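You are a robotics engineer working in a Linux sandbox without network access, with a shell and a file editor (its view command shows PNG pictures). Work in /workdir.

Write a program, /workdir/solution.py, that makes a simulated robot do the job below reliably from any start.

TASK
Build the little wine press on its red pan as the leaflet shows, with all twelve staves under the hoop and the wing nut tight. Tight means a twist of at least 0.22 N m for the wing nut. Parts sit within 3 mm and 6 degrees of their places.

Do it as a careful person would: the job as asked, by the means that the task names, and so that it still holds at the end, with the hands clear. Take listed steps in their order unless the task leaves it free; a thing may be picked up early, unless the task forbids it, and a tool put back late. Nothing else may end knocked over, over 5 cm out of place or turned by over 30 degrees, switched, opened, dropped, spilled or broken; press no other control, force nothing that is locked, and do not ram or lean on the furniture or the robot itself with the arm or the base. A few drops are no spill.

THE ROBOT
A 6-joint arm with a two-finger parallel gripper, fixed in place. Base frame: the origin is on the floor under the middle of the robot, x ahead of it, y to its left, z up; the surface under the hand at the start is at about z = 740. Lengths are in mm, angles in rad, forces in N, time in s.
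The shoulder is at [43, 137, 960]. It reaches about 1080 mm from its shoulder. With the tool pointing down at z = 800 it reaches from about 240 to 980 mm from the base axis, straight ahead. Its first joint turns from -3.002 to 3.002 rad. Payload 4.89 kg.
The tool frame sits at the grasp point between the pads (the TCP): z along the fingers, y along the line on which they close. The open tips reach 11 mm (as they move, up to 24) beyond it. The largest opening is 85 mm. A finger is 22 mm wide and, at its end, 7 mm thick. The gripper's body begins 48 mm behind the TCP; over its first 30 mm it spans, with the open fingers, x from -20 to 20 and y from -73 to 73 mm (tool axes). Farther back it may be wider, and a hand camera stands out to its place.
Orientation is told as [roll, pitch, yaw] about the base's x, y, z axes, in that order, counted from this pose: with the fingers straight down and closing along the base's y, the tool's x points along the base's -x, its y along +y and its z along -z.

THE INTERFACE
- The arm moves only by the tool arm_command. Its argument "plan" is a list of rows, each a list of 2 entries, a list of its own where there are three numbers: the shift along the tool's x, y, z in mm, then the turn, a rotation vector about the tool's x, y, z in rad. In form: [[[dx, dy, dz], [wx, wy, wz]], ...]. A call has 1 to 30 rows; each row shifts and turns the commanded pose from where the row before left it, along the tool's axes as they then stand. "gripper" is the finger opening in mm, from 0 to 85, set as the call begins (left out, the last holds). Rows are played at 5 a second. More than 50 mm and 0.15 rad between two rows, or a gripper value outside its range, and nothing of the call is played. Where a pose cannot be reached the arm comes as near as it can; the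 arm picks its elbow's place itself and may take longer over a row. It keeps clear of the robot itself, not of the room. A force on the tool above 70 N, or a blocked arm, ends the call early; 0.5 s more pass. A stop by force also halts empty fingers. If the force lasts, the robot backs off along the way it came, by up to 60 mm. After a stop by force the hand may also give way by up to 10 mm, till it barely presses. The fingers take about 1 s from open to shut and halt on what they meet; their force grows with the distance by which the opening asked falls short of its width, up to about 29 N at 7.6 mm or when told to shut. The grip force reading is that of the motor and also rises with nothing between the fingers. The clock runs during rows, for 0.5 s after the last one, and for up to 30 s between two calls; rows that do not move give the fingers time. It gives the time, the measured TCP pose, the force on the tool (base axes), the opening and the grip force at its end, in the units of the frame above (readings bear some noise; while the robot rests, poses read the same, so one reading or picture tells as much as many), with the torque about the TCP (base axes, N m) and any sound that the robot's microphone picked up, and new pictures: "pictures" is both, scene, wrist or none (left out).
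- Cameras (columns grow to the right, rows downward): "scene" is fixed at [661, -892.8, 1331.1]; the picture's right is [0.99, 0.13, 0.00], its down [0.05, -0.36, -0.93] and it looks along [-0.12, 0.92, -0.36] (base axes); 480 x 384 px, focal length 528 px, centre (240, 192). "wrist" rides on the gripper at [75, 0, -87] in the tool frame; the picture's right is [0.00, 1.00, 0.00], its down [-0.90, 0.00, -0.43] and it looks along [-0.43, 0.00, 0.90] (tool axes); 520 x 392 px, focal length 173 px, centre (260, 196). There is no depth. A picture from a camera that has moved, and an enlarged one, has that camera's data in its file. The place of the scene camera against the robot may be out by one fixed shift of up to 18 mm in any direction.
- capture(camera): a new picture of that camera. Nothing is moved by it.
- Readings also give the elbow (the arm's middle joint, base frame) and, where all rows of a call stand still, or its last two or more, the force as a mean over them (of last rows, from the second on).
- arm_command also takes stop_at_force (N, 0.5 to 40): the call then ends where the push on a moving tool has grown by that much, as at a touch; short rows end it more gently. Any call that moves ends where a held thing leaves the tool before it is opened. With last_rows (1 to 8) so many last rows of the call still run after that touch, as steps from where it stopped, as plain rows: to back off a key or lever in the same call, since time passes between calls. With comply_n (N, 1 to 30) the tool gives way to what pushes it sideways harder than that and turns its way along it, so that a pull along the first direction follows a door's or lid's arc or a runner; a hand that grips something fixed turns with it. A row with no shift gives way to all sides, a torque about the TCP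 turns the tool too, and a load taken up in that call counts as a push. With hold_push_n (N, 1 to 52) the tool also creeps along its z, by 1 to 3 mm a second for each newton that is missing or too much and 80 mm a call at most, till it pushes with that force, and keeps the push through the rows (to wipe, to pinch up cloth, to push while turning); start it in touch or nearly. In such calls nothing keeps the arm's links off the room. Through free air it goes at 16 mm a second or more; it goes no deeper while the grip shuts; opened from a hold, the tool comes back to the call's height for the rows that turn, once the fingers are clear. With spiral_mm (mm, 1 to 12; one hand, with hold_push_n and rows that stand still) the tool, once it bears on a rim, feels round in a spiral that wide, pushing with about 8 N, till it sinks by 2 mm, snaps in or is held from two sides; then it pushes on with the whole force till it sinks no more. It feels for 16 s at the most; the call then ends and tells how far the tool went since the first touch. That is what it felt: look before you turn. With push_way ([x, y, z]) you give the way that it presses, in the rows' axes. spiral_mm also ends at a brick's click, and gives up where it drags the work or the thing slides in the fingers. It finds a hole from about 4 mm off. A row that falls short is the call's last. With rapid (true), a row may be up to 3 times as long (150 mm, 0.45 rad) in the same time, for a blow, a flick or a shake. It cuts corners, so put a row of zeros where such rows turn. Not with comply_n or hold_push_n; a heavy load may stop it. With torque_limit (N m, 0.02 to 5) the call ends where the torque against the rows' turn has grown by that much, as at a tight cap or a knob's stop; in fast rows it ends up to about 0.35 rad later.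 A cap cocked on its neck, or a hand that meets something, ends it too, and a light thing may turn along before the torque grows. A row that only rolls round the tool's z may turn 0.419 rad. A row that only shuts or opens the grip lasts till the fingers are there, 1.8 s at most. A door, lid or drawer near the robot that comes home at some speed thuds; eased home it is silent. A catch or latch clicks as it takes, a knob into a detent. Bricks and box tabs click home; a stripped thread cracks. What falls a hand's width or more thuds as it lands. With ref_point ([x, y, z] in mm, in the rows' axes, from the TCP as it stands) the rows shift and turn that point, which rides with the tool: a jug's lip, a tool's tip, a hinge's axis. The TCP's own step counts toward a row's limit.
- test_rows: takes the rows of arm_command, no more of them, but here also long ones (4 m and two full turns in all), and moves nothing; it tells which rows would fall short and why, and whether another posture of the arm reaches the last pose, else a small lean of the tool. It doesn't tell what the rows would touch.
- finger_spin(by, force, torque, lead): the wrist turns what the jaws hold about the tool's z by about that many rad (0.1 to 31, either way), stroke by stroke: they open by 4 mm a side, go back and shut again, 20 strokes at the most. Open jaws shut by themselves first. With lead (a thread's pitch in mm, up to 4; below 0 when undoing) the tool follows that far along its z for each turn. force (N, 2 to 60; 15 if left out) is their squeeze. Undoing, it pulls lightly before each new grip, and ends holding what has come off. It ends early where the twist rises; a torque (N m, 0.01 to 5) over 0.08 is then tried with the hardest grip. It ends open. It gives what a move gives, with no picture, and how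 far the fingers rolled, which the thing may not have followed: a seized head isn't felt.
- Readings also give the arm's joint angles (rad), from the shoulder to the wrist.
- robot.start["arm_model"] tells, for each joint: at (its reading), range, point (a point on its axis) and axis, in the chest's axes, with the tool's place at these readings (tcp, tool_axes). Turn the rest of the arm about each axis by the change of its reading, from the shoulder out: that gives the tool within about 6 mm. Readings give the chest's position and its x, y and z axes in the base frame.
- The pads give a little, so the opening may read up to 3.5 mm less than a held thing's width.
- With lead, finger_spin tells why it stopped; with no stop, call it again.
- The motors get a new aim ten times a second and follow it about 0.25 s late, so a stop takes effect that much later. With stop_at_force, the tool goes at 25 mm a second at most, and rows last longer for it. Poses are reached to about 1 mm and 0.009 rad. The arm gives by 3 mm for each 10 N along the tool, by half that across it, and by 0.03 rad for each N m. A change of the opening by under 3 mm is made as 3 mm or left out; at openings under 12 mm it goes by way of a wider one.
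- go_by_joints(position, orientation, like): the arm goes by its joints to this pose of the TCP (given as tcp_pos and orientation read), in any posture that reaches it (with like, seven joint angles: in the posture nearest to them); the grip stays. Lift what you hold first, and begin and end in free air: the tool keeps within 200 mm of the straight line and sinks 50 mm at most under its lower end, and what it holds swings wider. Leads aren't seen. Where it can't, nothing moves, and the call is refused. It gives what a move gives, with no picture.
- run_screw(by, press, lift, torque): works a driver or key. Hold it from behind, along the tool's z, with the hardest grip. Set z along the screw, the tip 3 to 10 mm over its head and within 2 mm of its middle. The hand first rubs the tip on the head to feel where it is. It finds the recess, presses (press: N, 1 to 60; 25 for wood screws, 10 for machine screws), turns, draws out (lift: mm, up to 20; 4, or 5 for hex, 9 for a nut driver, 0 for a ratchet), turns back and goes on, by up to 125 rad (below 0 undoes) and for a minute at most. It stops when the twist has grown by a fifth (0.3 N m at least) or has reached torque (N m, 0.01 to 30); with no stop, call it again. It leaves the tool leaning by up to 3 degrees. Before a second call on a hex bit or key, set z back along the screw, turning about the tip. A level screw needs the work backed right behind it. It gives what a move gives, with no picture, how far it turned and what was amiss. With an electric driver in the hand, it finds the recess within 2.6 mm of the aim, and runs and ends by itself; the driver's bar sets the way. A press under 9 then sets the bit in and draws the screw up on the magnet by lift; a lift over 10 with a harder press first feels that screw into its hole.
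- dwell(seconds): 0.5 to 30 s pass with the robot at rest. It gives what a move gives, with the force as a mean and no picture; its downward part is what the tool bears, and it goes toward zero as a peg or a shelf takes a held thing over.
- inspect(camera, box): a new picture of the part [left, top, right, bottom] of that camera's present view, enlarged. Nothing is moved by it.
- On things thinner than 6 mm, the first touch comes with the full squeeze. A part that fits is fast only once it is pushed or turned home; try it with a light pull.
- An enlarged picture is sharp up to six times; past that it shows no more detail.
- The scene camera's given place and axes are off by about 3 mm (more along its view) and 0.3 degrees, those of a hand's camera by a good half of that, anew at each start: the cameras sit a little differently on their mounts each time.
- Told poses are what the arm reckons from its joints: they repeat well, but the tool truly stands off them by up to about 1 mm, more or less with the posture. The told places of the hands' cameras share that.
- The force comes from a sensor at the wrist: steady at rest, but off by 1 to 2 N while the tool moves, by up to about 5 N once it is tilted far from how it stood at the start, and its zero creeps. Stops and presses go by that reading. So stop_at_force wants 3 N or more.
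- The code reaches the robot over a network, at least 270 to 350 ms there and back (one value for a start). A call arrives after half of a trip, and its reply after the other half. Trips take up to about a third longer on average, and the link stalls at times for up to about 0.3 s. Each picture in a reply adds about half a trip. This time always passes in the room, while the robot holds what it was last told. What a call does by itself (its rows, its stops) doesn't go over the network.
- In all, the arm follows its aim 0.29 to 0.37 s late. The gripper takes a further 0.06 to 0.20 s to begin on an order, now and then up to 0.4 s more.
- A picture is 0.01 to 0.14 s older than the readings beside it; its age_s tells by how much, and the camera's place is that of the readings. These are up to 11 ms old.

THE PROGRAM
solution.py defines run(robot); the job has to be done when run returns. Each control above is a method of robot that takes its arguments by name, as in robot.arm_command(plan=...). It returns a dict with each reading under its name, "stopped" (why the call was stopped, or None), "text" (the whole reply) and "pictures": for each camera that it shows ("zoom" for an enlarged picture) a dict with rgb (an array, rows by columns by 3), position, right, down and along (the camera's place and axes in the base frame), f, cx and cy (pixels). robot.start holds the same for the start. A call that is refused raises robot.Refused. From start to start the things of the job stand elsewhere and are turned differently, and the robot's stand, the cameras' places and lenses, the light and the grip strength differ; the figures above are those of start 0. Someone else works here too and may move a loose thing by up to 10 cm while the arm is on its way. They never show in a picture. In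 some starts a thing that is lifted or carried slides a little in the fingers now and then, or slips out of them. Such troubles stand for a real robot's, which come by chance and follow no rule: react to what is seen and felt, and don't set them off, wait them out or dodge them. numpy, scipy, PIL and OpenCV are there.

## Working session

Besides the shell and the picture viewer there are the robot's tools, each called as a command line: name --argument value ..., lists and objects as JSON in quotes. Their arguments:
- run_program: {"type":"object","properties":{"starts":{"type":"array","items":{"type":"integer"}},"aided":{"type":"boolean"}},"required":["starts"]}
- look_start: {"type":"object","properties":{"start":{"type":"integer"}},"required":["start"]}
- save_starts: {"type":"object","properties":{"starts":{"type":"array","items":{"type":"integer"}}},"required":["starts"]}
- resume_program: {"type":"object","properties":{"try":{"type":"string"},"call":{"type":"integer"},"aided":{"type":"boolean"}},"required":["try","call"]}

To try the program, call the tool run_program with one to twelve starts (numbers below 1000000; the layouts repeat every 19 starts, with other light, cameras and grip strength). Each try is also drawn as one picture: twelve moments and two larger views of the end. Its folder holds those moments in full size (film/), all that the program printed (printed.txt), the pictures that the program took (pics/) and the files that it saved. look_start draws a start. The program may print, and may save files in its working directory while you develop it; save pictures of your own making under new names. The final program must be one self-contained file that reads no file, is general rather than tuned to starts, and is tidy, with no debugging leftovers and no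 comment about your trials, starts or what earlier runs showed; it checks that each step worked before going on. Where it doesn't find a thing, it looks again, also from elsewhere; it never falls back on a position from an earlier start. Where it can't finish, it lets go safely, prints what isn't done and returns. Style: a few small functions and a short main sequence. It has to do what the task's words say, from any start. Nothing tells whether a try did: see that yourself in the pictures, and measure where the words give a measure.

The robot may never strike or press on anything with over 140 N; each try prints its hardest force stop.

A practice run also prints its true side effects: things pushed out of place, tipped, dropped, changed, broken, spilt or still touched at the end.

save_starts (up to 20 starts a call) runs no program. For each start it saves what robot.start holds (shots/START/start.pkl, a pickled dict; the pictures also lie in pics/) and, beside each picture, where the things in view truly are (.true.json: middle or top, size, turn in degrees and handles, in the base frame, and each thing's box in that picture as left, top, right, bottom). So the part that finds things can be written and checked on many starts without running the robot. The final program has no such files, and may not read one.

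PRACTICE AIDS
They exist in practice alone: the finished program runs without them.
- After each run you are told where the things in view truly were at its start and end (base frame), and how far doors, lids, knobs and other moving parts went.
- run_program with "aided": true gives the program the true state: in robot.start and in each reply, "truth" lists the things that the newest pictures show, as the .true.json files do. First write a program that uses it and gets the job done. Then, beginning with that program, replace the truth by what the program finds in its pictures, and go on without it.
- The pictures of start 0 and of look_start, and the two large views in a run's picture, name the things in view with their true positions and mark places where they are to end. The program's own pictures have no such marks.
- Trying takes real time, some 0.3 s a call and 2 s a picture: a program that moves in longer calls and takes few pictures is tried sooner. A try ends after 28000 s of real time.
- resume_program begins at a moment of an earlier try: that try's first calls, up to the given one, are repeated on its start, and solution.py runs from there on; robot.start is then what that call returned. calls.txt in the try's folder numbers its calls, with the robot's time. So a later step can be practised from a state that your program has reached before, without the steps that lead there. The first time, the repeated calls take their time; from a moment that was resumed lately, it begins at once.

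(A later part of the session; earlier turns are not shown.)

```bash
cd /workdir; cat src/a_geo.py src/b_parts.py
```

```text
"""Builds the little wine press: half-moon boards, blocks, plate, staves, hoop, washer, wing nut.

Every part is found by matching a model of its edges to pictures of the hand's camera. A grasp is
chosen that is in reach and clear of the other things both where the part lies and where it goes;
a part that lies wrongly is first stood upright. Lengths are in mm, poses are 4 x 4 matrices.
"""
import contextlib
import functools
import itertools

import cv2
import numpy as np
from scipy import ndimage
from scipy.spatial.transform import Rotation

UP = np.array([0.0, 0.0, 1.0])


class Stuck(Exception):
    """The job cannot go on."""


class Mishap(Exception):
    """A part is not where it was thought to be, so the step begins anew."""


# ---------------------------------------------------------------- poses

def pose(shift=(0, 0, 0), turn=(0, 0, 0)):
    """A pose from a shift and a rotation vector."""
    T = np.eye(4)
    T[:3, :3] = cv2.Rodrigues(np.array(turn, float))[0]
    T[:3, 3] = shift
    return T


def flat(x, y, z, yaw=0.0):
    return pose((x, y, z), (0, 0, yaw))


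def inv(T):
    return np.linalg.inv(T)


def apply(T, points):
    return np.asarray(points, float) @ T[:3, :3].T + T[:3, 3]


def moved(T, shift=(0, 0, 0), turn=(0, 0, 0)):
    """T shifted, and turned about its own origin, along the base's axes."""
    out = pose(T[:3, 3] + shift, turn)
    out[:3, :3] = out[:3, :3] @ T[:3, :3]
    return out


def turn_of(T):
    return Rotation.from_matrix(T[:3, :3]).as_rotvec()


def yaw_of(T):
    return np.arctan2(T[1, 0], T[0, 0])


def norm(v):
    return np.linalg.norm(v, axis=-1)


def unit(v):
    return v / np.maximum(norm(v), 1e-9)[..., None]


def angle(a, b):
    return np.arccos(np.clip(unit(a) @ unit(b), -1, 1))


def wrap(a):
    return (a + np.pi) % (2 * np.pi) - np.pi


# ---------------------------------------------------------------- shapes

def circle(radius, corners=36, phase=0.0):
    a = phase + np.arange(corners) * 2 * np.pi / corners
    return radius * np.c_[np.cos(a), np.sin(a)]


def rect(x0, x1, y0, y1):
    return np.array([[x0, y0], [x1, y0], [x1, y1], [x0, y1]], float)


def at_height(outline, z):
    return np.c_[outline, np.full(len(outline), float(z))]


class Solid:
    """A convex prism over an outline; it may taper upward, have a round bore, and have chamfered edges."""

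    def __init__(self, outline, z0, z1, taper=1.0, bore=0.0, chamfer=0.0):
        self.low, self.high = at_height(outline, z0), at_height(outline * taper, z1)
        self.bore, self.chamfer = bore, chamfer
        sides = unit(np.cross(np.roll(self.low, -1, 0) - self.low, self.high - self.low))
        self.normals = np.vstack([sides, UP, -UP])
        self.offsets = np.r_[np.sum(sides * self.low, 1), z1, -z0]

    def edges(self):
        """Each edge as its two ends and the normals of the faces that meet in it."""
        n = len(self.low)
        for i in range(n):
            j, side = (i + 1) % n, self.normals[i]
            yield self.low[i], self.low[j], side, -UP
            yield self.high[i], self.high[j], side, UP
            yield self.low[j], self.high[j], side, self.normals[j]
        if self.bore:
            yield from loop_edges(at_height(circle(self.bore, 24), self.high[0, 2]), UP)
            yield from loop_edges(at_height(circle(self.bore, 24), self.low[0, 2]), -UP)

    def holds(self, points):
        inside = np.all(points @ self.normals.T < self.offsets, -1)
        return inside & (norm(points[..., :2]) >= self.bore)

    def hides(self, points, eye):
        """Which points the solid hides from the eye."""
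        way = eye - points
        room, rate = self.offsets - 0.4 - points @ self.normals.T, way @ self.normals.T
        t = room / np.where(np.abs(rate) < 1e-9, 1e-9, rate)
        enter, leave = np.where(rate < 0, t, 0).max(1), np.where(rate >= 0, t, 1).min(1)
        hidden = np.maximum(enter, 0) < np.minimum(leave, 1)
        if self.bore:
            widest = np.maximum(*(norm((points + way * s[:, None])[:, :2]) for s in (enter, leave)))
            hidden &= widest > self.bore + 0.4
        return hidden


def box(x0, x1, y0, y1, z0, z1, chamfer=0.0):
    return Solid(rect(x0, x1, y0, y1), z0, z1, chamfer=chamfer)


def loop_edges(corners, normal):
    for a, b in zip(corners, np.roll(corners, -1, 0)):
        yield a, b, normal, normal


class Shape:
    """Solids and lines drawn on level faces, with points spread along all their edges."""

    def __init__(self, solids, lines=(), step=2.5):
        self.solids = solids
        edges = [(*e, s.chamfer) for s in solids for e in s.edges()] + [(*e, 0) for c in lines for e in loop_edges(c, UP)]
        samples = []
        for a, b, first, second, chamfer in edges:
            length = norm(b - a) - 2 * chamfer
            count = max(1, int(round(length / step)))
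            for t in chamfer + length * (np.arange(count) + 0.5) / count:
                samples.append([a + unit(b - a) * t, unit(b - a), first, second, [chamfer] * 3])
        samples = np.array(samples)
        points, first, second = samples[:, 0], samples[:, 2], samples[:, 3]
        bend = np.sum(first * second, 1)
        filled = sum(self.holds(points + 0.2 * (i * first + j * second)) for i in (-1, 1) for j in (-1, 1))
        keep = (bend > 0.9) | (filled % 2 == 1)
        self.points, self.tangents, self.first, self.second, self.chamfer = samples[keep].transpose(1, 0, 2)
        self.sharp = ((bend < 0.9) | (bend > 0.99999))[keep]
        self.low, self.high = self.points.min(0), self.points.max(0)
        self.middle, self.radius = (self.low + self.high) / 2, norm(self.high - self.low) / 2

    def holds(self, points):
        return np.any([s.holds(points) for s in self.solids], 0)

    def hides(self, points, eye):
        return np.any([s.hides(points, eye) for s in self.solids], 0)

    def outline(self, eye):
        """Indices of the edge points that show from the eye."""
        first, second = (np.sum(n * (eye - self.points), 1) > 0 for n in (self.first, self.second))
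        shown = np.flatnonzero(np.where(self.sharp, first | second, first != second))
        return shown[~self.hides(self.points[shown], eye)]

    def seen_from(self, eye, shown):
        """Where these edge points appear, given the chamfers, and how surely."""
        points, first, second, chamfer = (a[shown] for a in (self.points, self.first, self.second, self.chamfer))
        facing = [np.sum(n * unit(eye - points), 1)[:, None] for n in (first, second)]
        crease = np.minimum(*facing) > 0
        front, back = np.where(facing[0] > facing[1], first, second), np.where(facing[0] > facing[1], second, first)
        inward = np.where(crease, (first + second) / 2, np.where(sum(facing) > 0, front, back))
        return points - chamfer * inward, 1 / (1 + chamfer[:, :1] * crease)


def spread_round(middle, radius):
    return middle + radius * np.vstack([np.eye(3), -np.eye(3)])


# ---------------------------------------------------------------- the kit

FLOOR, POCKET_TOP, SPINDLE_TOP, POCKET_RADIUS = 35.0, 50.0, 141.0, 60.0
BOARD_THICKNESS = 10.0


def pan_shape():
    walls = [at_height(circle(r / np.cos(np.pi / 12), 12, np.pi / 12), POCKET_TOP) for r in (50.7, 69.75)]
    pocket = at_height(rect(POCKET_RADIUS - 6.6, POCKET_RADIUS + 6.6, -12.6, 12.6), POCKET_TOP)
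    pockets = [apply(flat(0, 0, 0, k * np.pi / 6), pocket) for k in range(12)]
    spindle = [Solid(circle(6, 24), FLOOR, SPINDLE_TOP - 1), Solid(circle(6, 24), SPINDLE_TOP - 1, SPINDLE_TOP, 5 / 6)]
    return Shape(spindle, walls + pockets + [at_height(circle(95.5, 72), POCKET_TOP - 0.5)])


def moon_shape():
    start = np.arcsin(8 / 49)
    a = np.linspace(start, np.pi - start, 21)
    ear = np.array([[8.1, 3], [48.9, 3], [49 * np.cos(start), 8], [8.1, 8]])
    return Shape([Solid(49 * np.c_[np.cos(a), np.sin(a)], 0, 14), Solid(ear, 0, 14), Solid((ear * [-1, 1])[::-1], 0, 14),
                  box(-35.8, 35.8, 16.3, 32, 14, 27.8), box(-16.7, 16.7, 16.3, 32, 27.8, 31.8)])


PAN = pan_shape()
PAN_BODY = Shape([Solid(circle(97), 0, FLOOR), Solid(circle(97), FLOOR, POCKET_TOP, bore=90), box(-6, 6, -128, -95, 0, 40),
                  Solid(circle(71), FLOOR, POCKET_TOP, bore=51), Solid(circle(6), FLOOR, SPINDLE_TOP)], step=9)
RIB_AND_SPOUT = Shape([box(-4.5, 4.5, -125, -98, 30, 36)], [at_height(rect(s, s + 38, -1.5, 1.5), FLOOR + 7) for s in (-47, 9)])
BOARD = Shape([box(-158, 158, -134, 134, 0, BOARD_THICKNESS)], step=4)
SOCKET = Shape([box(-11, 11, -17, 17, -42.5, -26.5)], [at_height(rect(-7, 7, -13, 13), -26.5)])
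RACK_PLACES = [(x, y) for x in (-4, 61, 126) for y in (-97.5, -32.5, 32.5, 97.5)]
RACK = Shape([solid for x, y in RACK_PLACES for solid in (box(x - 6, x + 6, y - 12, y + 12, 26, 95, 1.5),
                                                          box(x - 11, x + 11, y - 17, y + 17, 10, 26))], step=6)


def fingertip(gap):
    """How far the tips reach beyond the TCP at this opening."""
    return np.sqrt(57.5 ** 2 - (gap / 2 - 5.5) ** 2) - 33.3


class Grip:
    """The tool's pose in a part's frame, the width that it closes on, and how little it is liked."""

    def __init__(self, tool, width, cost):
        self.tool, self.width, self.cost = tool, width, cost


def grips(points, up, across, width, bite, leans, cost=0.0):
    """Grips from the side `up` that close along `across`, lean about that line, and reach `bite` mm below a point."""
    found, up = [], np.array(up, float)
    for (rank, point), side, lean in itertools.product(enumerate(points), (1, -1), np.radians(leans)):
        y = side * unit(np.array(across, float))
        T = pose(point - up * (bite - 11 * abs(np.sin(lean))))
        T[:3, :3] = np.c_[np.cross(y, -up), y, -up]
        found.append(Grip(T @ pose(turn=(0, lean, 0)) @ pose((0, 0, -fingertip(width))), width, cost + 0.1 * rank + abs(lean)))
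    return found


class Kind:
    """A sort of part.

    `tint` tests its colour, given as red, green and blue over the table's; `twins` are the turns that leave it
    alike; `rests` are the ways it can lie other than upright, as a tip about x after a turn about z, in degrees.
    """

    def __init__(self, name, shape, tint, twins, grips, rests):
        self.name, self.shape, self.tint, self.twins = name, shape, tint, twins
        self.grips = sorted(grips, key=lambda grip: grip.cost)
        self.rests = [pose(turn=(tip, 0, 0)) @ flat(0, 0, 0, turn) for tip, turn in np.radians([(0, 0), *rests])]

    def lying(self, grounds, rest):
        """All the poses in which the part can lie in this way on these grounds, with its middle over the origin."""
        alike = sum((rest @ twin @ inv(rest))[2, 2] > 0.99 for twin in self.twins)
        size = norm(apply(rest, self.shape.points - self.shape.middle)[:, :2]).max()
        yaws = np.arange(0, 2 * np.pi / alike, 6 / size) if alike < 12 else [0]
        return [T for ground in grounds for T in resting(self.shape, rest, ground, yaws)]


def spins(count):
    return [flat(0, 0, 0, 2 * np.pi * k / count) for k in range(count)]


def both(first, second):
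    return [a @ b for a in first for b in second]


X, Y, Z = np.eye(3)
OVER = [np.eye(4), pose(turn=(np.pi, 0, 0))]
LEANS = (0, 8, -8, 16, -16, 24, -24, 32, -32)
STEEP = (*LEANS, 40, -40, 48, -48, 56, -56)
ALONG_STAVE = [(0, 0, z) for z in (25, 31, 19, 12, 6, 0)]

MOON = Kind("half-moon board", moon_shape(), lambda r, g, b: g < 1.15, spins(1),
            grips([(0, 25.5, 22)], Z, X, 72, 5, STEEP) + grips([(x, 24.2, 22) for x in (-24, 24)], Z, Y, 16, 5, LEANS, 0.5),
            [(90, 0), (145, 0), (210, 0)])
BLOCK = Kind("pale block", Shape([box(-9, 9, -33, 33, -9, 9, 1)]), lambda r, g, b: g > 1.03,
             both(OVER, [pose(turn=(0, k * np.pi / 2, 0)) for k in range(4)]),
             grips([(0, 0, 0)], Z, Y, 66, 5, LEANS) + grips([(0, y, 0) for y in (0, 12, 24)], Z, X, 18, 3, STEEP, 0.5),
             [(90, 0)])
PLATE = Kind("red plate", Shape([Solid(circle(37.8, 48), 0, 7, bore=6.7), Solid(circle(15), 7, 21, bore=6.7)]),
             lambda r, g, b: r > 1.1 * g, spins(24), grips([(0, 0, 14)], Z, Y, 30, 5, LEANS), [(150, 0)])
STAVE = Kind("oak stave", Shape([box(-6, 6, -12, 12, -42.5, 42.5, 1.5)]), lambda r, g, b: g < 1.12 * r and b < 1.35 * r,
             both(OVER, spins(2)), grips([(0, 0, 34)], Z, X, 12, 12, LEANS) + grips([(0, 0, 34)], Z, Y, 24, 7, LEANS, 0.3)
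             + grips(ALONG_STAVE, X, Y, 24, 3.5, STEEP, 1) + grips(ALONG_STAVE, Y, X, 12, 7, STEEP, 1),
             [(90, 90), (90, 0)])
HOOP = Kind("hoop", Shape([Solid(circle(74.9, 72), 0, 14, 72 / 74.9, bore=69), Solid(circle(72, 72), 14, 17, 71.4 / 72, bore=53)]),
            lambda r, g, b: r < 0.95 * min(b, 1), spins(24), grips([(0, 62.2, 10)], Z, Y, 23, 7, LEANS), [(180, 0)])
WASHER = Kind("brass washer", Shape([Solid(circle(16), -4.5, 4.5, bore=6.7)], step=1.5), lambda r, g, b: True,
              both(OVER, spins(24)), grips([(0, 0, 0)], Z, Y, 32, 2.5, LEANS), [(90, 0)])
NUT = Kind("wing nut", Shape([Solid(circle(13), 0, 26, bore=6.5), box(12, 28.8, -4.2, 4.2, 11.8, 31.7),
                              box(-28.8, -12, -4.2, 4.2, 11.8, 31.7)], step=1.5), lambda r, g, b: r < 0.95 * min(b, 1),
           spins(2), grips([(0, 0, 22)], Z, X, 58, 8, LEANS)
           + [g for s in (0.28, -0.28) for g in grips([(0, 0, 16)], (s, 0.96, 0), (0.96, -s, 0), 57, 11, STEEP, 1)],
           [(90, 16), (90, -16), (180, 0)])
HUB_GRIP = grips([(0, 0, 17)], Z, Y, 26, 8, [0])[0]
KIT = {HOOP: 1, MOON: 2, PLATE: 1, NUT: 1, WASHER: 1, BLOCK: 2, STAVE: 12}
```

```bash
cd /workdir; cat src/c_fit.py src/d_find.py src/e_arm.py
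```

```text
# ---------------------------------------------------------------- fitting models to pictures

class View:
    """A picture of the hand's camera, with the pose of the camera and the things that block its sight."""

    def __init__(self, picture, mount, hand=None):
        self.told = np.eye(4)
        axes = np.array([picture[k] for k in ("right", "down", "along")], float).T
        self.told[:3, :3] = Rotation.from_matrix(axes).as_matrix()
        self.told[:3, 3] = picture["position"]
        self.camera = self.told @ mount
        self.f, self.centre = picture["f"], np.array([picture["cx"], picture["cy"]]) - 0.5
        self.image = cv2.GaussianBlur(np.float32(picture["rgb"]), (0, 0), 0.8)
        self.blockers = [hand] if hand else []
        self.open = np.ones(self.image.shape[:2], np.float32)
        for solid in hand[0].solids if hand else []:
            corners = self.project(apply(hand[1], np.vstack([solid.low, solid.high])))[0]
            cv2.fillConvexPoly(self.open, cv2.convexHull(np.int32(np.clip(corners, -2e4, 2e4))), 0)

    def project(self, points):
        """Pixels and depths of points."""
        local = (points - self.camera[:3, 3]) @ self.camera[:3, :3]
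        depth = np.maximum(local[..., 2], 1.0)
        return self.centre + self.f * local[..., :2] / depth[..., None], depth

    def covers(self, pixels, border=2):
        return np.all((pixels > border) & (pixels < np.array(self.image.shape[1::-1]) - 1 - border), -1)

    def colours(self, pixels, image=None):
        x, y = np.float32(pixels[..., 0]), np.float32(pixels[..., 1])
        return cv2.remap(self.image if image is None else image, x, y, cv2.INTER_LINEAR, borderMode=cv2.BORDER_REPLICATE)

    def shows(self, points, blockers=()):
        """Which points lie in the picture with nothing known in front of them."""
        seen, eye = self.covers(self.project(points)[0], 4), self.camera[:3, 3]
        for shape, T in [*self.blockers, *blockers]:
            way, to_middle = unit(points - eye), apply(T, shape.middle) - eye
            near = np.flatnonzero(seen & (norm(np.cross(way, to_middle)) < shape.radius + 2))
            if len(near):
                back = inv(T)
                seen[near] = ~shape.hides(apply(back, points[near]), apply(back, eye))
        return seen


def visible_edges(shape, T, view, blockers):
    shown = shape.outline(apply(inv(T), view.camera[:3, 3]))
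    return shown[view.shows(apply(T, shape.points[shown]), blockers)]


def edge_peaks(points, tangents, view, reach):
    """Looks across each model edge for picture edges: the way across, and their offsets (mm) and strengths."""
    pixels, depth = view.project(points)
    along = unit(view.project(points + tangents)[0] - pixels)
    across, scale = along[:, ::-1] * [1, -1], (view.f / depth)[:, None]
    stride, spacing = np.maximum(0.5, reach * scale / 14), np.maximum(1.2, 0.5 * scale)
    steps = np.arange(-16, 17) * stride
    line = pixels[:, None] + steps[..., None] * across[:, None]
    strips = [view.colours(line + (k * spacing * along)[:, None]) for k in (-2, -1, 0, 1, 2)]
    profile = np.mean(strips, 0)
    slope = norm(profile[:, 2:] - profile[:, :-2]) / (2 * stride)
    skew = norm(np.mean(strips[:2], 0) - np.mean(strips[3:], 0))[:, 1:-1] / (3 * spacing)
    contrast = (np.maximum(slope - skew, 0) / (norm(profile[:, 1:-1]) + 60))[:, 1:-1]
    strength = contrast ** 2 / (contrast ** 2 + 0.008 ** 2) * np.clip(1 + 0.1 * np.log(contrast / 0.06 + 1e-3), 0, 1)
    strength *= (slope[:, 1:-1] >= slope[:, 2:]) & (slope[:, 1:-1] >= slope[:, :-2])
    best = np.argsort(-strength, 1)[:, :4]
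    a, b, c = (np.take_along_axis(slope, best + k, 1) for k in range(3))
    offsets = (best - 14 + np.clip((a - c) / np.minimum(2 * (a - 2 * b + c), -1e-6), -0.5, 0.5)) * stride
    return across, offsets / scale, np.take_along_axis(strength, best, 1)


def edge_rows(shape, T, view, blockers, reach, frame):
    """How each edge moves with a small move of the frame or the camera, what lies near it, a pixel's size, its weight."""
    shown = visible_edges(shape, T, view, blockers)
    if len(shown) < 5:
        return None
    points, sure = shape.seen_from(apply(inv(T), view.camera[:3, 3]), shown)
    points, tangents = apply(T, points), shape.tangents[shown] @ T[:3, :3].T
    across, offsets, strengths = edge_peaks(points, tangents, view, reach)
    local = apply(inv(view.camera), points)
    push = np.c_[across, -np.sum(across * local[:, :2], 1) / local[:, 2]]
    framed = push @ view.camera[:3, :3].T @ frame[:3, :3]
    rows = np.c_[framed, np.cross(apply(inv(frame), points), framed), -push, -np.cross(local, push)]
    lengths = norm(np.cross(tangents, unit(points - view.camera[:3, 3])))
    return rows * sure, offsets * sure, strengths, local[:, 2:] / view.f, lengths * sure[:, 0]


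def best_step(rows, offsets, strengths, pixel, lengths, spread, drift, steps, width):
    """Refines the trial steps by weighted least squares. Gives the best, and the share of the edges that it matches."""
    prior, products = np.diag(1 / spread ** 2), (rows[:, :, None] * rows[:, None]).reshape(len(rows), -1)
    for slack in np.geomspace(width, 0.4, 7):
        miss = offsets - (steps @ rows.T)[..., None]
        belief = strengths * np.exp(-0.5 * (miss / np.maximum(slack, 0.6 * pixel)) ** 2)
        weight = lengths[:, None] * belief / (belief.sum(-1, keepdims=True) + 0.3)
        pull = np.sum(weight * miss, -1) @ rows - (drift + steps) @ prior
        steps = steps + np.linalg.solve((weight.sum(-1) @ products).reshape(-1, *prior.shape) + prior, pull[..., None])[..., 0]
    matched = belief.max(-1) @ lengths
    best = np.argmax(matched - np.sum(((drift + steps) / spread) ** 2, 1))
    return steps[best], matched[best] / (lengths.sum() + 3)


FREE = (30, 30, 30, 0.7, 0.7, 0.7)
UPRIGHT = (30, 30, 3, 1e-4, 1e-4, 0.7)
SETTLED = (5, 5, 5, 0.25, 0.25, 0.3)
RACKED = (3, 3, 0.5, 0.02, 0.02, 0.025)
LEVEL = (30, 30, 0.05, 1e-4, 1e-4, 0.7)
FIXED = (1e-5,) * 6
SEAT = (2, 2, 3, 0.004, 0.004, 0.004)


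def fit(shape, T, views, blockers=(), spread=FREE, reach=5.0, trials=24, frame=None):
    """Moves the shape onto the edges in the pictures. Gives its pose and the share of its edges that match.

    `spread` tells how far it may shift and turn, along the axes of `frame` or else about its middle; six more
    values let the camera's seat on the hand move too.
    """
    frame = pose(apply(T, shape.middle)) if frame is None else frame
    spread, drift, share = np.array(spread, float), np.zeros(len(spread)), 0.0
    levers = norm(np.cross(apply(inv(frame) @ T, shape.points)[:, None], np.eye(3))).max(0)
    scatter = np.minimum(spread, 0.4 * reach / np.resize(np.r_[1, 1, 1, levers], len(spread)))
    steps = np.random.default_rng(0).normal(size=(trials, len(spread))) * scatter * (np.arange(trials) > 0)[:, None]
    for reach in (reach, min(reach, 2.5), min(reach, 1.5)):
        found = [edges for edges in (edge_rows(shape, T, view, blockers, reach, frame) for view in views) if edges]
        if not found:
            return T, 0.0
        rows, *peaks = (np.concatenate(part) for part in zip(*found))
        step, share = best_step(rows[:, :len(spread)], *peaks, spread, drift, steps, max(0.4, reach / 4))
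        T, drift, steps = frame @ pose(step[:3], step[3:6]) @ inv(frame) @ T, drift + step, steps[:1]
        frame = frame @ pose(step[:3])
        for view in views if len(step) > 6 else ():
            view.camera = view.camera @ pose(step[6:9], step[9:])
    return T, share


def share_of(shape, T, views, blockers=()):
    """The share of the shape's edges that the pictures show at this pose."""
    return fit(shape, T, views, blockers, FIXED, 1.5, 1)[1]


def colour_of(shape, T, views, blockers=()):
    """The median colour of the shape's faces, just inside their edges."""
    found = [np.zeros((0, 3))]
    for view in views:
        shown = visible_edges(shape, T, view, blockers)
        points, first, second = (a[shown[shape.sharp[shown]]] for a in (shape.points, shape.first, shape.second))
        way = unit(apply(inv(T), view.camera[:3, 3]) - points)
        inner = np.vstack([(points - 3 * b)[(np.sum(a * way, 1) > 0.4) & (np.sum(a * b, 1) < 0.9)]
                           for a, b in ((first, second), (second, first))])
        if len(inner):
            found.append(view.colours(view.project(apply(T, inner))[0][None])[0])
    return np.median(np.vstack(found), 0) if len(found) > 1 else np.zeros(3)


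# ---------------------------------------------------------------- searching for things

class EdgeMap:
    """The edges that several pictures agree on, in level layers over a patch of the table."""

    def __init__(self, views, low, high, cell):
        self.views, self.low, self.cell, self.layers = views, np.array(low, float), cell, {}
        x, y = (np.arange(a, b, cell) for a, b in zip(low, high))
        self.grid = np.stack(np.meshgrid(x, y), -1)
        self.pitch = 2 * cell

    def layer(self, level):
        """Edge directions at one height, as complex numbers of twice the angle and of size 0 to 1."""
        if level not in self.layers:
            points = np.dstack([self.grid, np.full(self.grid.shape[:2], level * self.pitch)])
            total, count = 0.0, 0.0
            for view in self.views:
                pixels = view.project(points)[0]
                seen = view.covers(pixels) & (view.colours(pixels, view.open) > 0.5)
                image = np.log(view.colours(pixels) + 25)
                gx, gy = (cv2.Sobel(image, cv2.CV_32F, *d, scale=1 / 8) for d in ((1, 0), (0, 1)))
                cos, sin, power = (cv2.GaussianBlur(np.sum(a, 2), (0, 0), 0.7) for a in (gx * gx - gy * gy, 2 * gx * gy, gx * gx + gy * gy))
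                strongest = cv2.dilate(power, np.ones((3, 3)))
                total = total + seen * (cos + 1j * sin) / (0.5 * power + 0.5 * strongest + 0.015 ** 2)
                count = count + seen
            self.layers[level] = np.complex64(total / np.maximum(count, 1.3))
        return self.layers[level]

    def score(self, points, tangents):
        """For each cell, how well these edges match with the origin over it."""
        margin = int(np.abs(points[:, :2]).max() / self.cell) + 2
        rows, columns = self.grid.shape[:2]
        total = np.zeros((rows + 2 * margin, columns + 2 * margin), np.complex64)
        phases = np.complex64(-np.exp(-2j * np.arctan2(tangents[:, 1], tangents[:, 0])))
        for (x, y), z, phase in zip(margin - np.int32(np.round(points[:, :2] / self.cell)), points[:, 2], phases):
            total[y:y + rows, x:x + columns] += self.layer(int(round(z / self.pitch))) * phase
        return total.real[margin:-margin, margin:-margin] / (len(points) + 3)

    def search(self, shape, poses, count):
        """The best places for a shape that takes one of these turns and heights, as (score, pose)."""
        best, which = np.full(self.grid.shape[:2], -1.0), np.zeros(self.grid.shape[:2], int)
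        for k, T in enumerate(poses):
            score = self.score(*top_edges(shape, T))
            which[score > best] = k
            best = np.maximum(best, score)
        peaks = np.argwhere(best == ndimage.maximum_filter(best, int(14 / self.cell) | 1))
        peaks = sorted(map(tuple, peaks), key=lambda cell: -best[cell])[:count]
        return [(best[cell], moved(poses[which[cell]], (*self.grid[cell], 0))) for cell in peaks]


def top_edges(shape, T, most=70):
    """Points and directions of the edges that show from straight above."""
    up = T[2, :3]
    shown = shape.outline(shape.middle + 1e4 * up)
    facing = np.maximum(shape.first[shown] @ up, shape.second[shown] @ up) > 0.3
    shown = shown[(facing | ~shape.sharp[shown]) & (np.abs(shape.tangents[shown] @ up) < 0.6)]
    shown = shown[np.unique(np.linspace(0, len(shown) - 1, most).astype(int))]
    return apply(T, shape.points[shown]), shape.tangents[shown] @ T[:3, :3].T


def resting(shape, rest, ground, yaws):
    """Poses with the shape's middle over the origin, lying in this way on the ground."""
    middle = apply(rest, shape.middle)
    lying = moved(rest, (-middle[0], -middle[1], ground - apply(rest, shape.points)[:, 2].min()))
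    return [flat(0, 0, 0, yaw) @ lying for yaw in yaws]


# ---------------------------------------------------------------- the arm

DOWN = np.diag([-1.0, 1.0, -1.0, 1.0])
CAMERA = np.array([75.0, 0.0, -87.0])
OPEN = 85.0
SCATTER = np.diag(np.repeat([0.4, 0.003], 3) ** 2)


def hand_boxes(gap):
    """The hand as boxes (x0, x1, y0, y1, z0, z1) in the tool frame; the last three lie behind the camera's sight."""
    tip, y = fingertip(gap), gap / 2
    finger = [(-11, 11, y, y + 7.5, tip - 38, tip), (-8, 8, y, y + 13, tip - 38, tip - 8),
              (-14, 14, y + 1, y + 22, tip - 50, tip - 36), (-20, 20, y + 1, y + 32, -70, tip - 44)]
    mirrored = [(x0, x1, -y1, -y0, z0, z1) for x0, x1, y0, y1, z0, z1 in finger]
    return np.array(finger + mirrored + [(-20, 20, -73, 73, -80, -48), (-64, 38, -75, 75, -125, -78),
                                         (-43, 43, -43, 43, -240, -100), (38, 100, -16, 16, -130, -79)], float)


@functools.lru_cache(None)
def hand_shape(gap):
    return Shape([box(*b) for b in hand_boxes(gap)[:-3]], step=50)


class Reach:
    """Where the arm's joints stand for a pose of the tool, with the elbow up."""

    def __init__(self, start):
        model = start["arm_model"]
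        points, side = np.array(model["point"]) + start["chest position"], np.array(model["axis"][1])
        self.shoulder = points[0]
        self.upper, self.fore = (norm(np.cross(points[b] - points[a], side)) for a, b in ((1, 3), (3, 4)))
        self.offset = (points[5] - points[0]) @ side
        self.wrist = abs((points[6] - points[5]) @ np.array(model["axis"][5]))
        self.tool = (np.array(model["tcp"]) + start["chest position"] - points[5]) @ np.array(model["tool_axes"][2])

    def wrist_axes(self, position, way):
        """The wrist's middle, the direction of the elbow's axis, and that of the wrist's second axis."""
        middle = position - self.tool * way
        x, y = (middle - self.shoulder)[:2]
        heading = np.arctan2(y, x) - np.arcsin(min(1.0, self.offset / np.hypot(x, y)))
        side = np.array([-np.sin(heading), np.cos(heading), 0])
        return middle, side, unit(np.cross(way, side))

    def span(self, position, way):
        middle, side, axis = self.wrist_axes(position, way)
        return middle - self.wrist * axis - self.offset * side - self.shoulder

    def roll(self, T):
        axis = self.wrist_axes(T[:3, 3], T[:3, 2])[2]
        return np.arctan2(axis @ T[:3, 1], -axis @ T[:3, 0])

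    def allows(self, T):
        side = self.wrist_axes(T[:3, 3], T[:3, 2])[1]
        stretch = norm(self.span(T[:3, 3], T[:3, 2]))
        return 230 < stretch < self.upper + self.fore - 12 and abs(self.roll(T)) < 2.95 and abs(side @ T[:3, 2]) < 0.93

    def leaning(self, position, way):
        """The tool's direction, leaned outward as far as it takes to reach the position."""
        axis = np.cross(-UP, unit((position - self.shoulder) * [1, 1, 0]))
        for _ in range(80):
            if norm(self.span(position, way)) < self.upper + self.fore - 12:
                break
            way = pose(turn=0.01 * axis)[:3, :3] @ way
        return way

    def tool_pose(self, position, way, roll):
        way = self.leaning(position, unit(way))
        x = -self.wrist_axes(position, way)[2]
        T = pose(position)
        T[:3, :3] = np.c_[x, np.cross(way, x), way]
        return T @ flat(0, 0, 0, roll)

    def links(self, T):
        """Middles of balls of 65 mm radius that hold the wrist and the forearm."""
        middle, side, axis = self.wrist_axes(T[:3, 3], T[:3, 2])
        span = self.span(T[:3, 3], T[:3, 2])
        along = (self.upper ** 2 - self.fore ** 2 + span @ span) / (2 * norm(span))
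        elbow = unit(span) * along + np.cross(unit(span), side) * np.sqrt(max(0.0, self.upper ** 2 - along ** 2))
        bend = middle - self.wrist * axis
        forearm = self.shoulder + np.linspace(span, elbow, 6)
        return np.vstack([middle, (middle + bend) / 2, bend, (bend + forearm[0]) / 2, forearm])

    def between(self, A, B, step=35.0):
        """Poses on the straight way from A to B, the last one included, starting and ending softly."""
        rolls = self.roll(A), self.roll(B)
        size = max(norm(B[:3, 3] - A[:3, 3]) / step, (abs(rolls[1] - rolls[0]) + angle(A[:3, 2], B[:3, 2])) / 0.12)
        weights = np.ones(int(np.ceil(size)) + 1)
        weights[[0, -1]] = 0.5
        shares = np.cumsum(weights) / weights.sum()
        return [self.tool_pose(*((1 - s) * a + s * b for a, b in ((A[:3, 3], B[:3, 3]), (A[:3, 2], B[:3, 2]), rolls)))
                for s in shares]


class Arm:
    """Sends poses as rows, and keeps track of where the tool is and where it is told to be."""

    def __init__(self, robot):
        self.robot, self.reach, self.mount = robot, Reach(robot.start), np.eye(4)
        self.read(robot.start)
        self.aim, self.doubt = self.at, SCATTER
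        picture = robot.start["pictures"]["wrist"]
        self.camera = inv(self.at) @ View(picture, self.mount).told
        self.f, self.size = picture["f"], np.array(picture["rgb"].shape[1::-1])

    def read(self, reply):
        self.reply, self.gap, self.stopped = reply, reply["finger_gap"], reply["stopped"]
        self.at = pose(reply["tcp_pos"], Rotation.from_euler("xyz", reply["orientation"]).as_rotvec()) @ DOWN

    def send(self, poses, **options):
        steps = [inv(a) @ b for a, b in zip([self.aim] + poses, poses)]
        try:
            self.read(self.robot.arm_command(plan=[[s[:3, 3].tolist(), turn_of(s).tolist()] for s in steps], **options))
        except self.robot.Refused as refusal:
            raise Mishap(f"a move was refused ({refusal})") from refusal
        self.track(poses[-1])
        if self.stopped and "left the tool" in self.stopped:
            raise Mishap("the part slipped out of the fingers")

    def track(self, aim):
        """Rows are steps from a commanded pose that is never told, so a Kalman filter follows it by the readings."""
        back, miss = inv(aim) @ self.aim, inv(aim) @ self.at
        miss = np.r_[miss[:3, 3], turn_of(miss)]
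        if self.stopped or norm(miss[:3]) > 4 or norm(miss[3:]) > 0.03:
            self.aim, self.doubt = self.at, SCATTER
            return
        carry = np.kron(np.eye(2), back[:3, :3])
        carry[:3, 3:] = np.cross(back[:3, 3], back[:3, :3].T).T
        doubt = carry @ self.doubt @ carry.T + 0.03 * SCATTER
        gain = doubt @ inv(doubt + SCATTER)
        self.aim, self.doubt = aim @ pose(*np.split(gain @ miss, 2)), doubt - gain @ doubt

    def follow(self, poses, **options):
        """Goes through the poses; false where the move was stopped or fell short."""
        fine, last = [], self.aim
        for T in poses:
            shift, turn = T[:3, 3] - last[:3, 3], turn_of(T @ inv(last))
            count = int(max(norm(shift) / 44, norm(turn) / 0.135)) + 1
            fine += [moved(last, shift * k / count, turn * k / count) for k in range(1, count + 1)]
            last = T
        last = self.aim
        for rows in np.array_split(fine, (len(fine) + 28) // 29):
            self.send([last] * (last is not self.aim) + list(rows), **options)
            last = rows[-1]
            if self.stopped or norm((self.at - last)[:3, 3]) > 15:
                return False
        return True

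    def line(self, T, step=20.0, **options):
        count = int(norm(T[:3, 3] - self.aim[:3, 3]) / step) + 1
        shift, turn = T[:3, 3] - self.aim[:3, 3], turn_of(T @ inv(self.aim))
        return self.follow([moved(self.aim, shift * k / count, turn * k / count) for k in range(1, count + 1)], **options)

    def jaws(self, gap):
        self.send([self.aim] * 3, gripper=float(np.clip(gap, 0, OPEN)))

    def view(self, picture):
        return View(picture, self.mount, (hand_shape(round(self.gap)), self.at))

    def look(self, points=None, window=None):
        """A picture enlarged round these points, or to this window of the camera's whole view."""
        if window is None:
            local = apply(inv(self.at @ self.camera), points)
            pixels = self.size / 2 + self.f * local[:, :2] / np.maximum(local[:, 2:], 20)
            middle = np.clip((pixels.min(0) + pixels.max(0)) / 2, 0, self.size)
            half = self.size / 2 * np.clip(np.max((np.ptp(pixels, axis=0) + 6) / self.size), 1 / 6, 1)
            middle = np.clip(middle, half, self.size - half)
            window = [*(middle - half), *(middle + half)]
        return self.view(self.robot.inspect(camera="wrist", box=[int(round(v)) for v in window])["pictures"]["zoom"])
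```

```bash
cd /workdir; cat src/f_pan.py src/g_bench.py src/h_plan.py
```

```text
# ---------------------------------------------------------------- the pan, and the camera's seat

TABLE, HIGH = 740.0, 360.0
AHEAD = (110, 0, 410, 226)


def around(arm, radius, azimuth, roll=0.0):
    """A pose high over the table, given round the arm's first joint."""
    x, y = arm.reach.shoulder[:2] + radius * np.array([np.cos(azimuth), np.sin(azimuth)])
    return arm.reach.tool_pose(np.array([x, y, TABLE + HIGH]), -UP, roll)


def azimuth_of(arm, T):
    x, y = (T[:3, 3] - arm.reach.shoulder)[:2]
    return np.arctan2(y, x)


def spot_pan(arm):
    """The pan's pose, but for its twelve like turns, if it shows from where the hand is."""
    whole, below = arm.look(window=(0, 0, *arm.size)), arm.at[:2, 3]
    poses = [flat(0, 0, TABLE, yaw) for yaw in np.radians(range(0, 30, 6))]
    found = [fit(PAN, T, [whole], spread=LEVEL, reach=12)
             for _, T in EdgeMap([whole], below - 550, below + 550, 3).search(PAN, poses, 8)]
    for T, _ in sorted(found, key=lambda item: -item[1])[:2]:
        T, share = fit(PAN, T, [arm.look(apply(T, PAN.points))], spread=UPRIGHT, reach=10, trials=80)
        print("pan?", T[:3, 3].round(), round(share, 2))  #D
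        if share > 0.5:
            return T
    return None


def find_pan(arm):
    """The pan's pose: the origin under the spindle on the table, x along the rib, the spout toward -y."""
    first = azimuth_of(arm, arm.at)
    for offset in (0, 0.6, -0.6, 1.2, -1.2, 1.8, -1.8):
        if offset:
            arm.follow(arm.reach.between(arm.aim, around(arm, 600, first + offset)))
        pan = spot_pan(arm)
        if pan is None:
            continue
        arm.follow(arm.reach.between(arm.aim, around(arm, norm((pan[:3, 3] - arm.reach.shoulder)[:2]), azimuth_of(arm, pan))))
        views, top = [], apply(pan, (0, 0, POCKET_TOP))
        for roll, lean in ((0, 0), (2.4, 0), (1.2, 0.35), (0, 0.4), (-1.2, -0.3), (-2.4, 0)):
            way = arm.reach.tool_pose(top, -UP, roll) @ pose(turn=(0, lean, 0))
            arm.follow(arm.reach.between(arm.aim, way @ pose((-20, 0, -175))))
            views.append(arm.look(apply(pan, at_height(circle(128), POCKET_TOP))))
        pan, share = fit(PAN, pan, views, spread=UPRIGHT + SEAT, reach=8, trials=60)
        turns = [pan @ turn for turn in spins(12)]
        scores = [share_of(RIB_AND_SPOUT, T, views, [(PAN, T)]) for T in turns]
        print("pan", pan[:3, 3].round(2), round(share, 2), np.sort(scores)[-3:].round(2))  #D
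        if share > 0.55:
            arm.mount = inv(views[0].told) @ views[0].camera
            return turns[np.argmax(scores)]
    raise Stuck("the pan was not found")


# ---------------------------------------------------------------- what stands on the table

class Thing:
    """A part, where it is, the share of its edges that were seen there, and whether the fingers lacked room round it."""

    def __init__(self, kind, T, share=1.0):
        self.kind, self.T, self.share, self.cramped = kind, T, share, False

    @property
    def middle(self):
        return apply(self.T, self.kind.shape.middle)

    @property
    def points(self):
        return apply(self.T, self.kind.shape.points)


class Bench:
    """The pan, the boards and sockets that the parts come on, the loose parts, and those that are in place.

    `mirages` are places where a part seemed to be, but a closer look showed none.
    """

    def __init__(self, pan):
        self.pan, self.table, self.wood = pan, pan[2, 3], None
        self.boards, self.sockets, self.loose, self.built, self.mirages = [], [], [], [], []

    def bodies(self, without=None):
        """Shape and pose of everything that stands on the table or its boards."""
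        things = [(thing.kind.shape, thing.T) for thing in self.loose + self.built if thing is not without]
        return things + [(PAN_BODY, self.pan)] + [(SOCKET, T) for T in self.sockets]

    def on_pan(self, point):
        return norm((point - self.pan[:3, 3])[:2]) < 100

    def move_pan(self, pan):
        for thing in self.built:
            thing.T = pan @ inv(self.pan) @ thing.T
        self.pan = pan

    def leeway(self, thing):
        """How far a part may be from where it is thought to be: a stave in its socket has little play."""
        return RACKED if any(norm(T[:3, 3] - thing.middle) < 6 for T in self.sockets) else SETTLED

    def is_plausible(self, thing, views, without=None):
        """Whether the part has its colour there, and takes up no room that another thing has."""
        shape = thing.kind.shape
        core = apply(thing.T, shape.points - 2 * unit(shape.first + shape.second))
        for other, T in self.bodies(without):
            apart = norm(thing.middle - apply(T, other.middle))
            if other is shape and apart < 15 or apart < 200 and other.holds(apply(inv(T), core)).mean() > 0.22:
                return False
        return thing.kind.tint(*(colour_of(shape, thing.T, views, self.bodies(without)) + 1) / self.wood)

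    def merit(self, thing):
        """How much a sighting counts: less far from the boards, and less where one proved false before."""
        aside = min(norm(np.maximum(np.abs(apply(inv(T), thing.middle)) - BOARD.high, 0)[:2]) for T in self.boards)
        return thing.share - min(0.2, aside / 1000) - 0.15 * sum(norm(thing.middle - point) < 20 for point in self.mirages)

    def search(self, edges, kind, rests, count, without=None, grounds=(0, BOARD_THICKNESS)):
        """The likeliest places of a part in the pictures, `count` for each way that it may lie."""
        relief, found = Relief(self, without), []

        def is_possible(thing):
            stands = relief.room(thing.points, 3) < 8 and thing.points[:, 2].min() > self.table - 8
            return stands and self.is_plausible(thing, edges.views, without)

        for rest in rests:
            peaks = edges.search(kind.shape, kind.lying(self.table + np.array(grounds), rest), 12 * count)
            for thing in itertools.islice(filter(is_possible, (Thing(kind, T) for _, T in peaks)), count):
                found.append(Thing(kind, *fit(kind.shape, thing.T, edges.views, self.bodies(without), SETTLED, 9)))
        return list(filter(is_possible, found))

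    def find_boards(self, views):
        """Notes the board with the staves' sockets, and the other one."""
        edges = EdgeMap(views, self.pan[:2, 3] - 650, self.pan[:2, 3] + 650, 4)
        peaks = edges.search(BOARD, [flat(0, 0, self.table, yaw) for yaw in np.arange(0, np.pi, 0.03)], 12)
        fits = [(score, *fit(BOARD, T, views, (), LEVEL, 8)) for score, T in peaks]
        boards = [T for _, T, _ in sorted(fits, key=lambda item: -item[0] - item[2])]
        racks = [fit(RACK, T, views, (), LEVEL, 8) for T in both(boards, spins(2)) + self.boards[:1]]
        rack = max(racks, key=lambda item: item[1])[0]
        self.boards = [rack] + [T for T in boards if norm(T[:3, 3] - rack[:3, 3]) > 260][:1]
        self.sockets = [rack @ pose((x, y, 52.5)) for x, y in RACK_PLACES]
        print("boards", [T[:2, 3].round().tolist() for T in self.boards], np.sort([r[1] for r in racks])[-3:].round(2))  #D

    def find_parts(self, views, thorough):
        """Notes all the parts that are not yet built in."""
        racked = [Thing(STAVE, T) for T in self.sockets]
        self.loose = [thing for thing in self.loose if self.on_pan(thing.middle)] + racked
        shares = [fit(STAVE.shape, thing.T, views, self.bodies(thing), RACKED, 3)[1] for thing in racked]
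        print("racked", np.round(np.sort(shares), 2).tolist())  #D
        for thing, share in zip(racked, shares):
            if share < 0.38:
                self.loose.remove(thing)
        edges = EdgeMap(views, self.pan[:2, 3] - 650, self.pan[:2, 3] + 650, 2)
        for kind, count in KIT.items():
            count -= sum(thing.kind is kind for thing in self.loose + self.built)
            if count > 0:
                found = self.search(edges, kind, kind.rests if thorough or kind is NUT else kind.rests[:1], 3 + 3 * count)
                found.sort(key=self.merit, reverse=True)
                self.loose += itertools.islice((thing for thing in found if self.is_plausible(thing, views)), count)
                print(kind.name, [round(float(self.merit(t)), 2) for t in found if t in self.loose or self.is_plausible(t, views)][:count + 1], end="; ")  #D
        print()  #D


class Relief:
    """How high things stand over the table, in cells of 1 mm, as they are and grown sideways by some margins."""

    def __init__(self, bench, without=None):
        self.low, self.maps = bench.pan[:2, 3] - 800, {0: np.full((1600, 1600), bench.table, np.float32)}
        bodies = bench.bodies(without) + [(BOARD, T) for T in bench.boards]
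        solids = [(apply(T, np.vstack([s.low, s.high])), s, T) for shape, T in bodies for s in shape.solids]
        for corners, solid, T in sorted(solids, key=lambda item: item[0][:, 2].max()):
            outlines = [cv2.convexHull(self.cells(corners))]
            if solid.bore > 20:
                outlines.append(self.cells(apply(T, at_height(circle(solid.bore), 0))))
            cv2.fillPoly(self.maps[0], outlines, float(corners[:, 2].max()))

    def cells(self, points):
        return np.int32(np.clip(np.round(points[:, :2] - self.low), 0, 1599))

    def room(self, points, margin):
        """How far the points could sink before one comes within the margin of something."""
        if margin not in self.maps:
            self.maps[margin] = cv2.dilate(self.maps[0], np.ones((2 * margin + 1,) * 2, np.uint8))
        x, y = self.cells(points).T
        return np.min(points[:, 2] - self.maps[margin][y, x])

    def free_spot(self, near):
        """A place on a board that is well clear of everything, and rather near to this point."""
        free = np.abs(self.maps[0] - self.maps[0].min() - BOARD_THICKNESS) < 1
        x, y = np.meshgrid(*(np.arange(1600) + self.low[k] - near[k] for k in (0, 1)))
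        score = np.minimum(cv2.distanceTransform(np.uint8(free), cv2.DIST_L2, 5), 85) - 0.02 * np.hypot(x, y)
        cell = np.unravel_index(np.argmax(score), score.shape)
        return np.r_[self.low + cell[::-1], self.maps[0][cell]]


# ---------------------------------------------------------------- choosing grips

SLACK = 5.0
BALL = 70 * unit(np.array([p for p in itertools.product((-2, -1, 0, 1, 2), repeat=3) if p[2] <= 0 and 2 in np.abs(p)], float))


@functools.lru_cache(None)
def hand_points(*gaps):
    """Points over the hand's surface at these openings; all but the fingertips keep some room round them."""
    points = []
    for gap in gaps:
        for x0, x1, y0, y1, z0, z1 in hand_boxes(gap):
            room, step = (0, 4) if z1 > fingertip(gap) - 10 else (3, 9)
            axes = [np.linspace(a - room, b + room, int((b - a) / step) + 2) for a, b in ((x0, x1), (y0, y1), (z0, z1))]
            grid = np.stack(np.meshgrid(*axes), -1).reshape(-1, 3)
            points.append(grid[np.any((grid == grid.min(0)) | (grid == grid.max(0)), 1)])
    return np.vstack(points)


def link_points(reach, T):
    return (reach.links(T)[:, None] + BALL).reshape(-1, 3)


def way_in(T):
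    """The direction nearest to straight down in which open jaws can go over a part."""
    return unit(T[2, 1] * T[:3, 1] - UP)


def pose_cost(reach, relief, T, gaps, bound):
    """How awkward and how cramped a pose of the hand is; infinite where it cannot be taken."""
    cost = 0.5 * angle(T[:3, 2], -UP)
    if cost > min(bound, 0.62) or not (reach.allows(T) and reach.allows(moved(T, 45 * UP))):
        return np.inf
    cost += 0.02 * reach.roll(T) ** 2 + max(0.0, -T[:2, 2] @ unit((T[:3, 3] - reach.shoulder)[:2]) - 0.4)
    points = apply(T, hand_points(*gaps))
    if cost > bound or relief.room(points, 1) < 0.7 or relief.room(link_points(reach, T), 12) < 10:
        return np.inf
    if relief.room(points - 25 * way_in(T), 1) < 0.7:
        return np.inf
    return cost + sum(price for margin, price in ((3, 0.5), (6, 0.2), (12, 0.05)) if relief.room(points, margin) < 0.7)


class Plan:
    """A grip with the tool's pose on the part, the part's pose as the grip sees it, and the same where it goes."""

    def __init__(self, cost, grip, start, goal, final):
        self.cost, self.grip, self.start, self.goal, self.final = cost, grip, start, goal, final
        self.tool = start @ grip.tool


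def choose(reach, relief, thing, goals, final=True):
    """The best plan for bringing a part to one of the goals, or None."""
    def cheapest(poses, grip, gaps, bound):
        best = (np.inf, None)
        for T in poses:
            best = min(best, (pose_cost(reach, relief, T @ grip.tool, gaps, min(bound, best[0])), T), key=lambda item: item[0])
        return best

    best, starts, ends = None, both([thing.T], thing.kind.twins), both(goals, thing.kind.twins)
    for grip in thing.kind.grips:
        bound = (best.cost if best else 9.0) - grip.cost
        first, start = cheapest(starts, grip, (grip.width, min(OPEN, grip.width + 2 * SLACK)), bound)
        second, goal = cheapest(ends, grip, (grip.width, grip.width + SLACK), bound - first)
        if first + second < bound:
            best = Plan(grip.cost + first + second, grip, start, goal, final)
    return best
```

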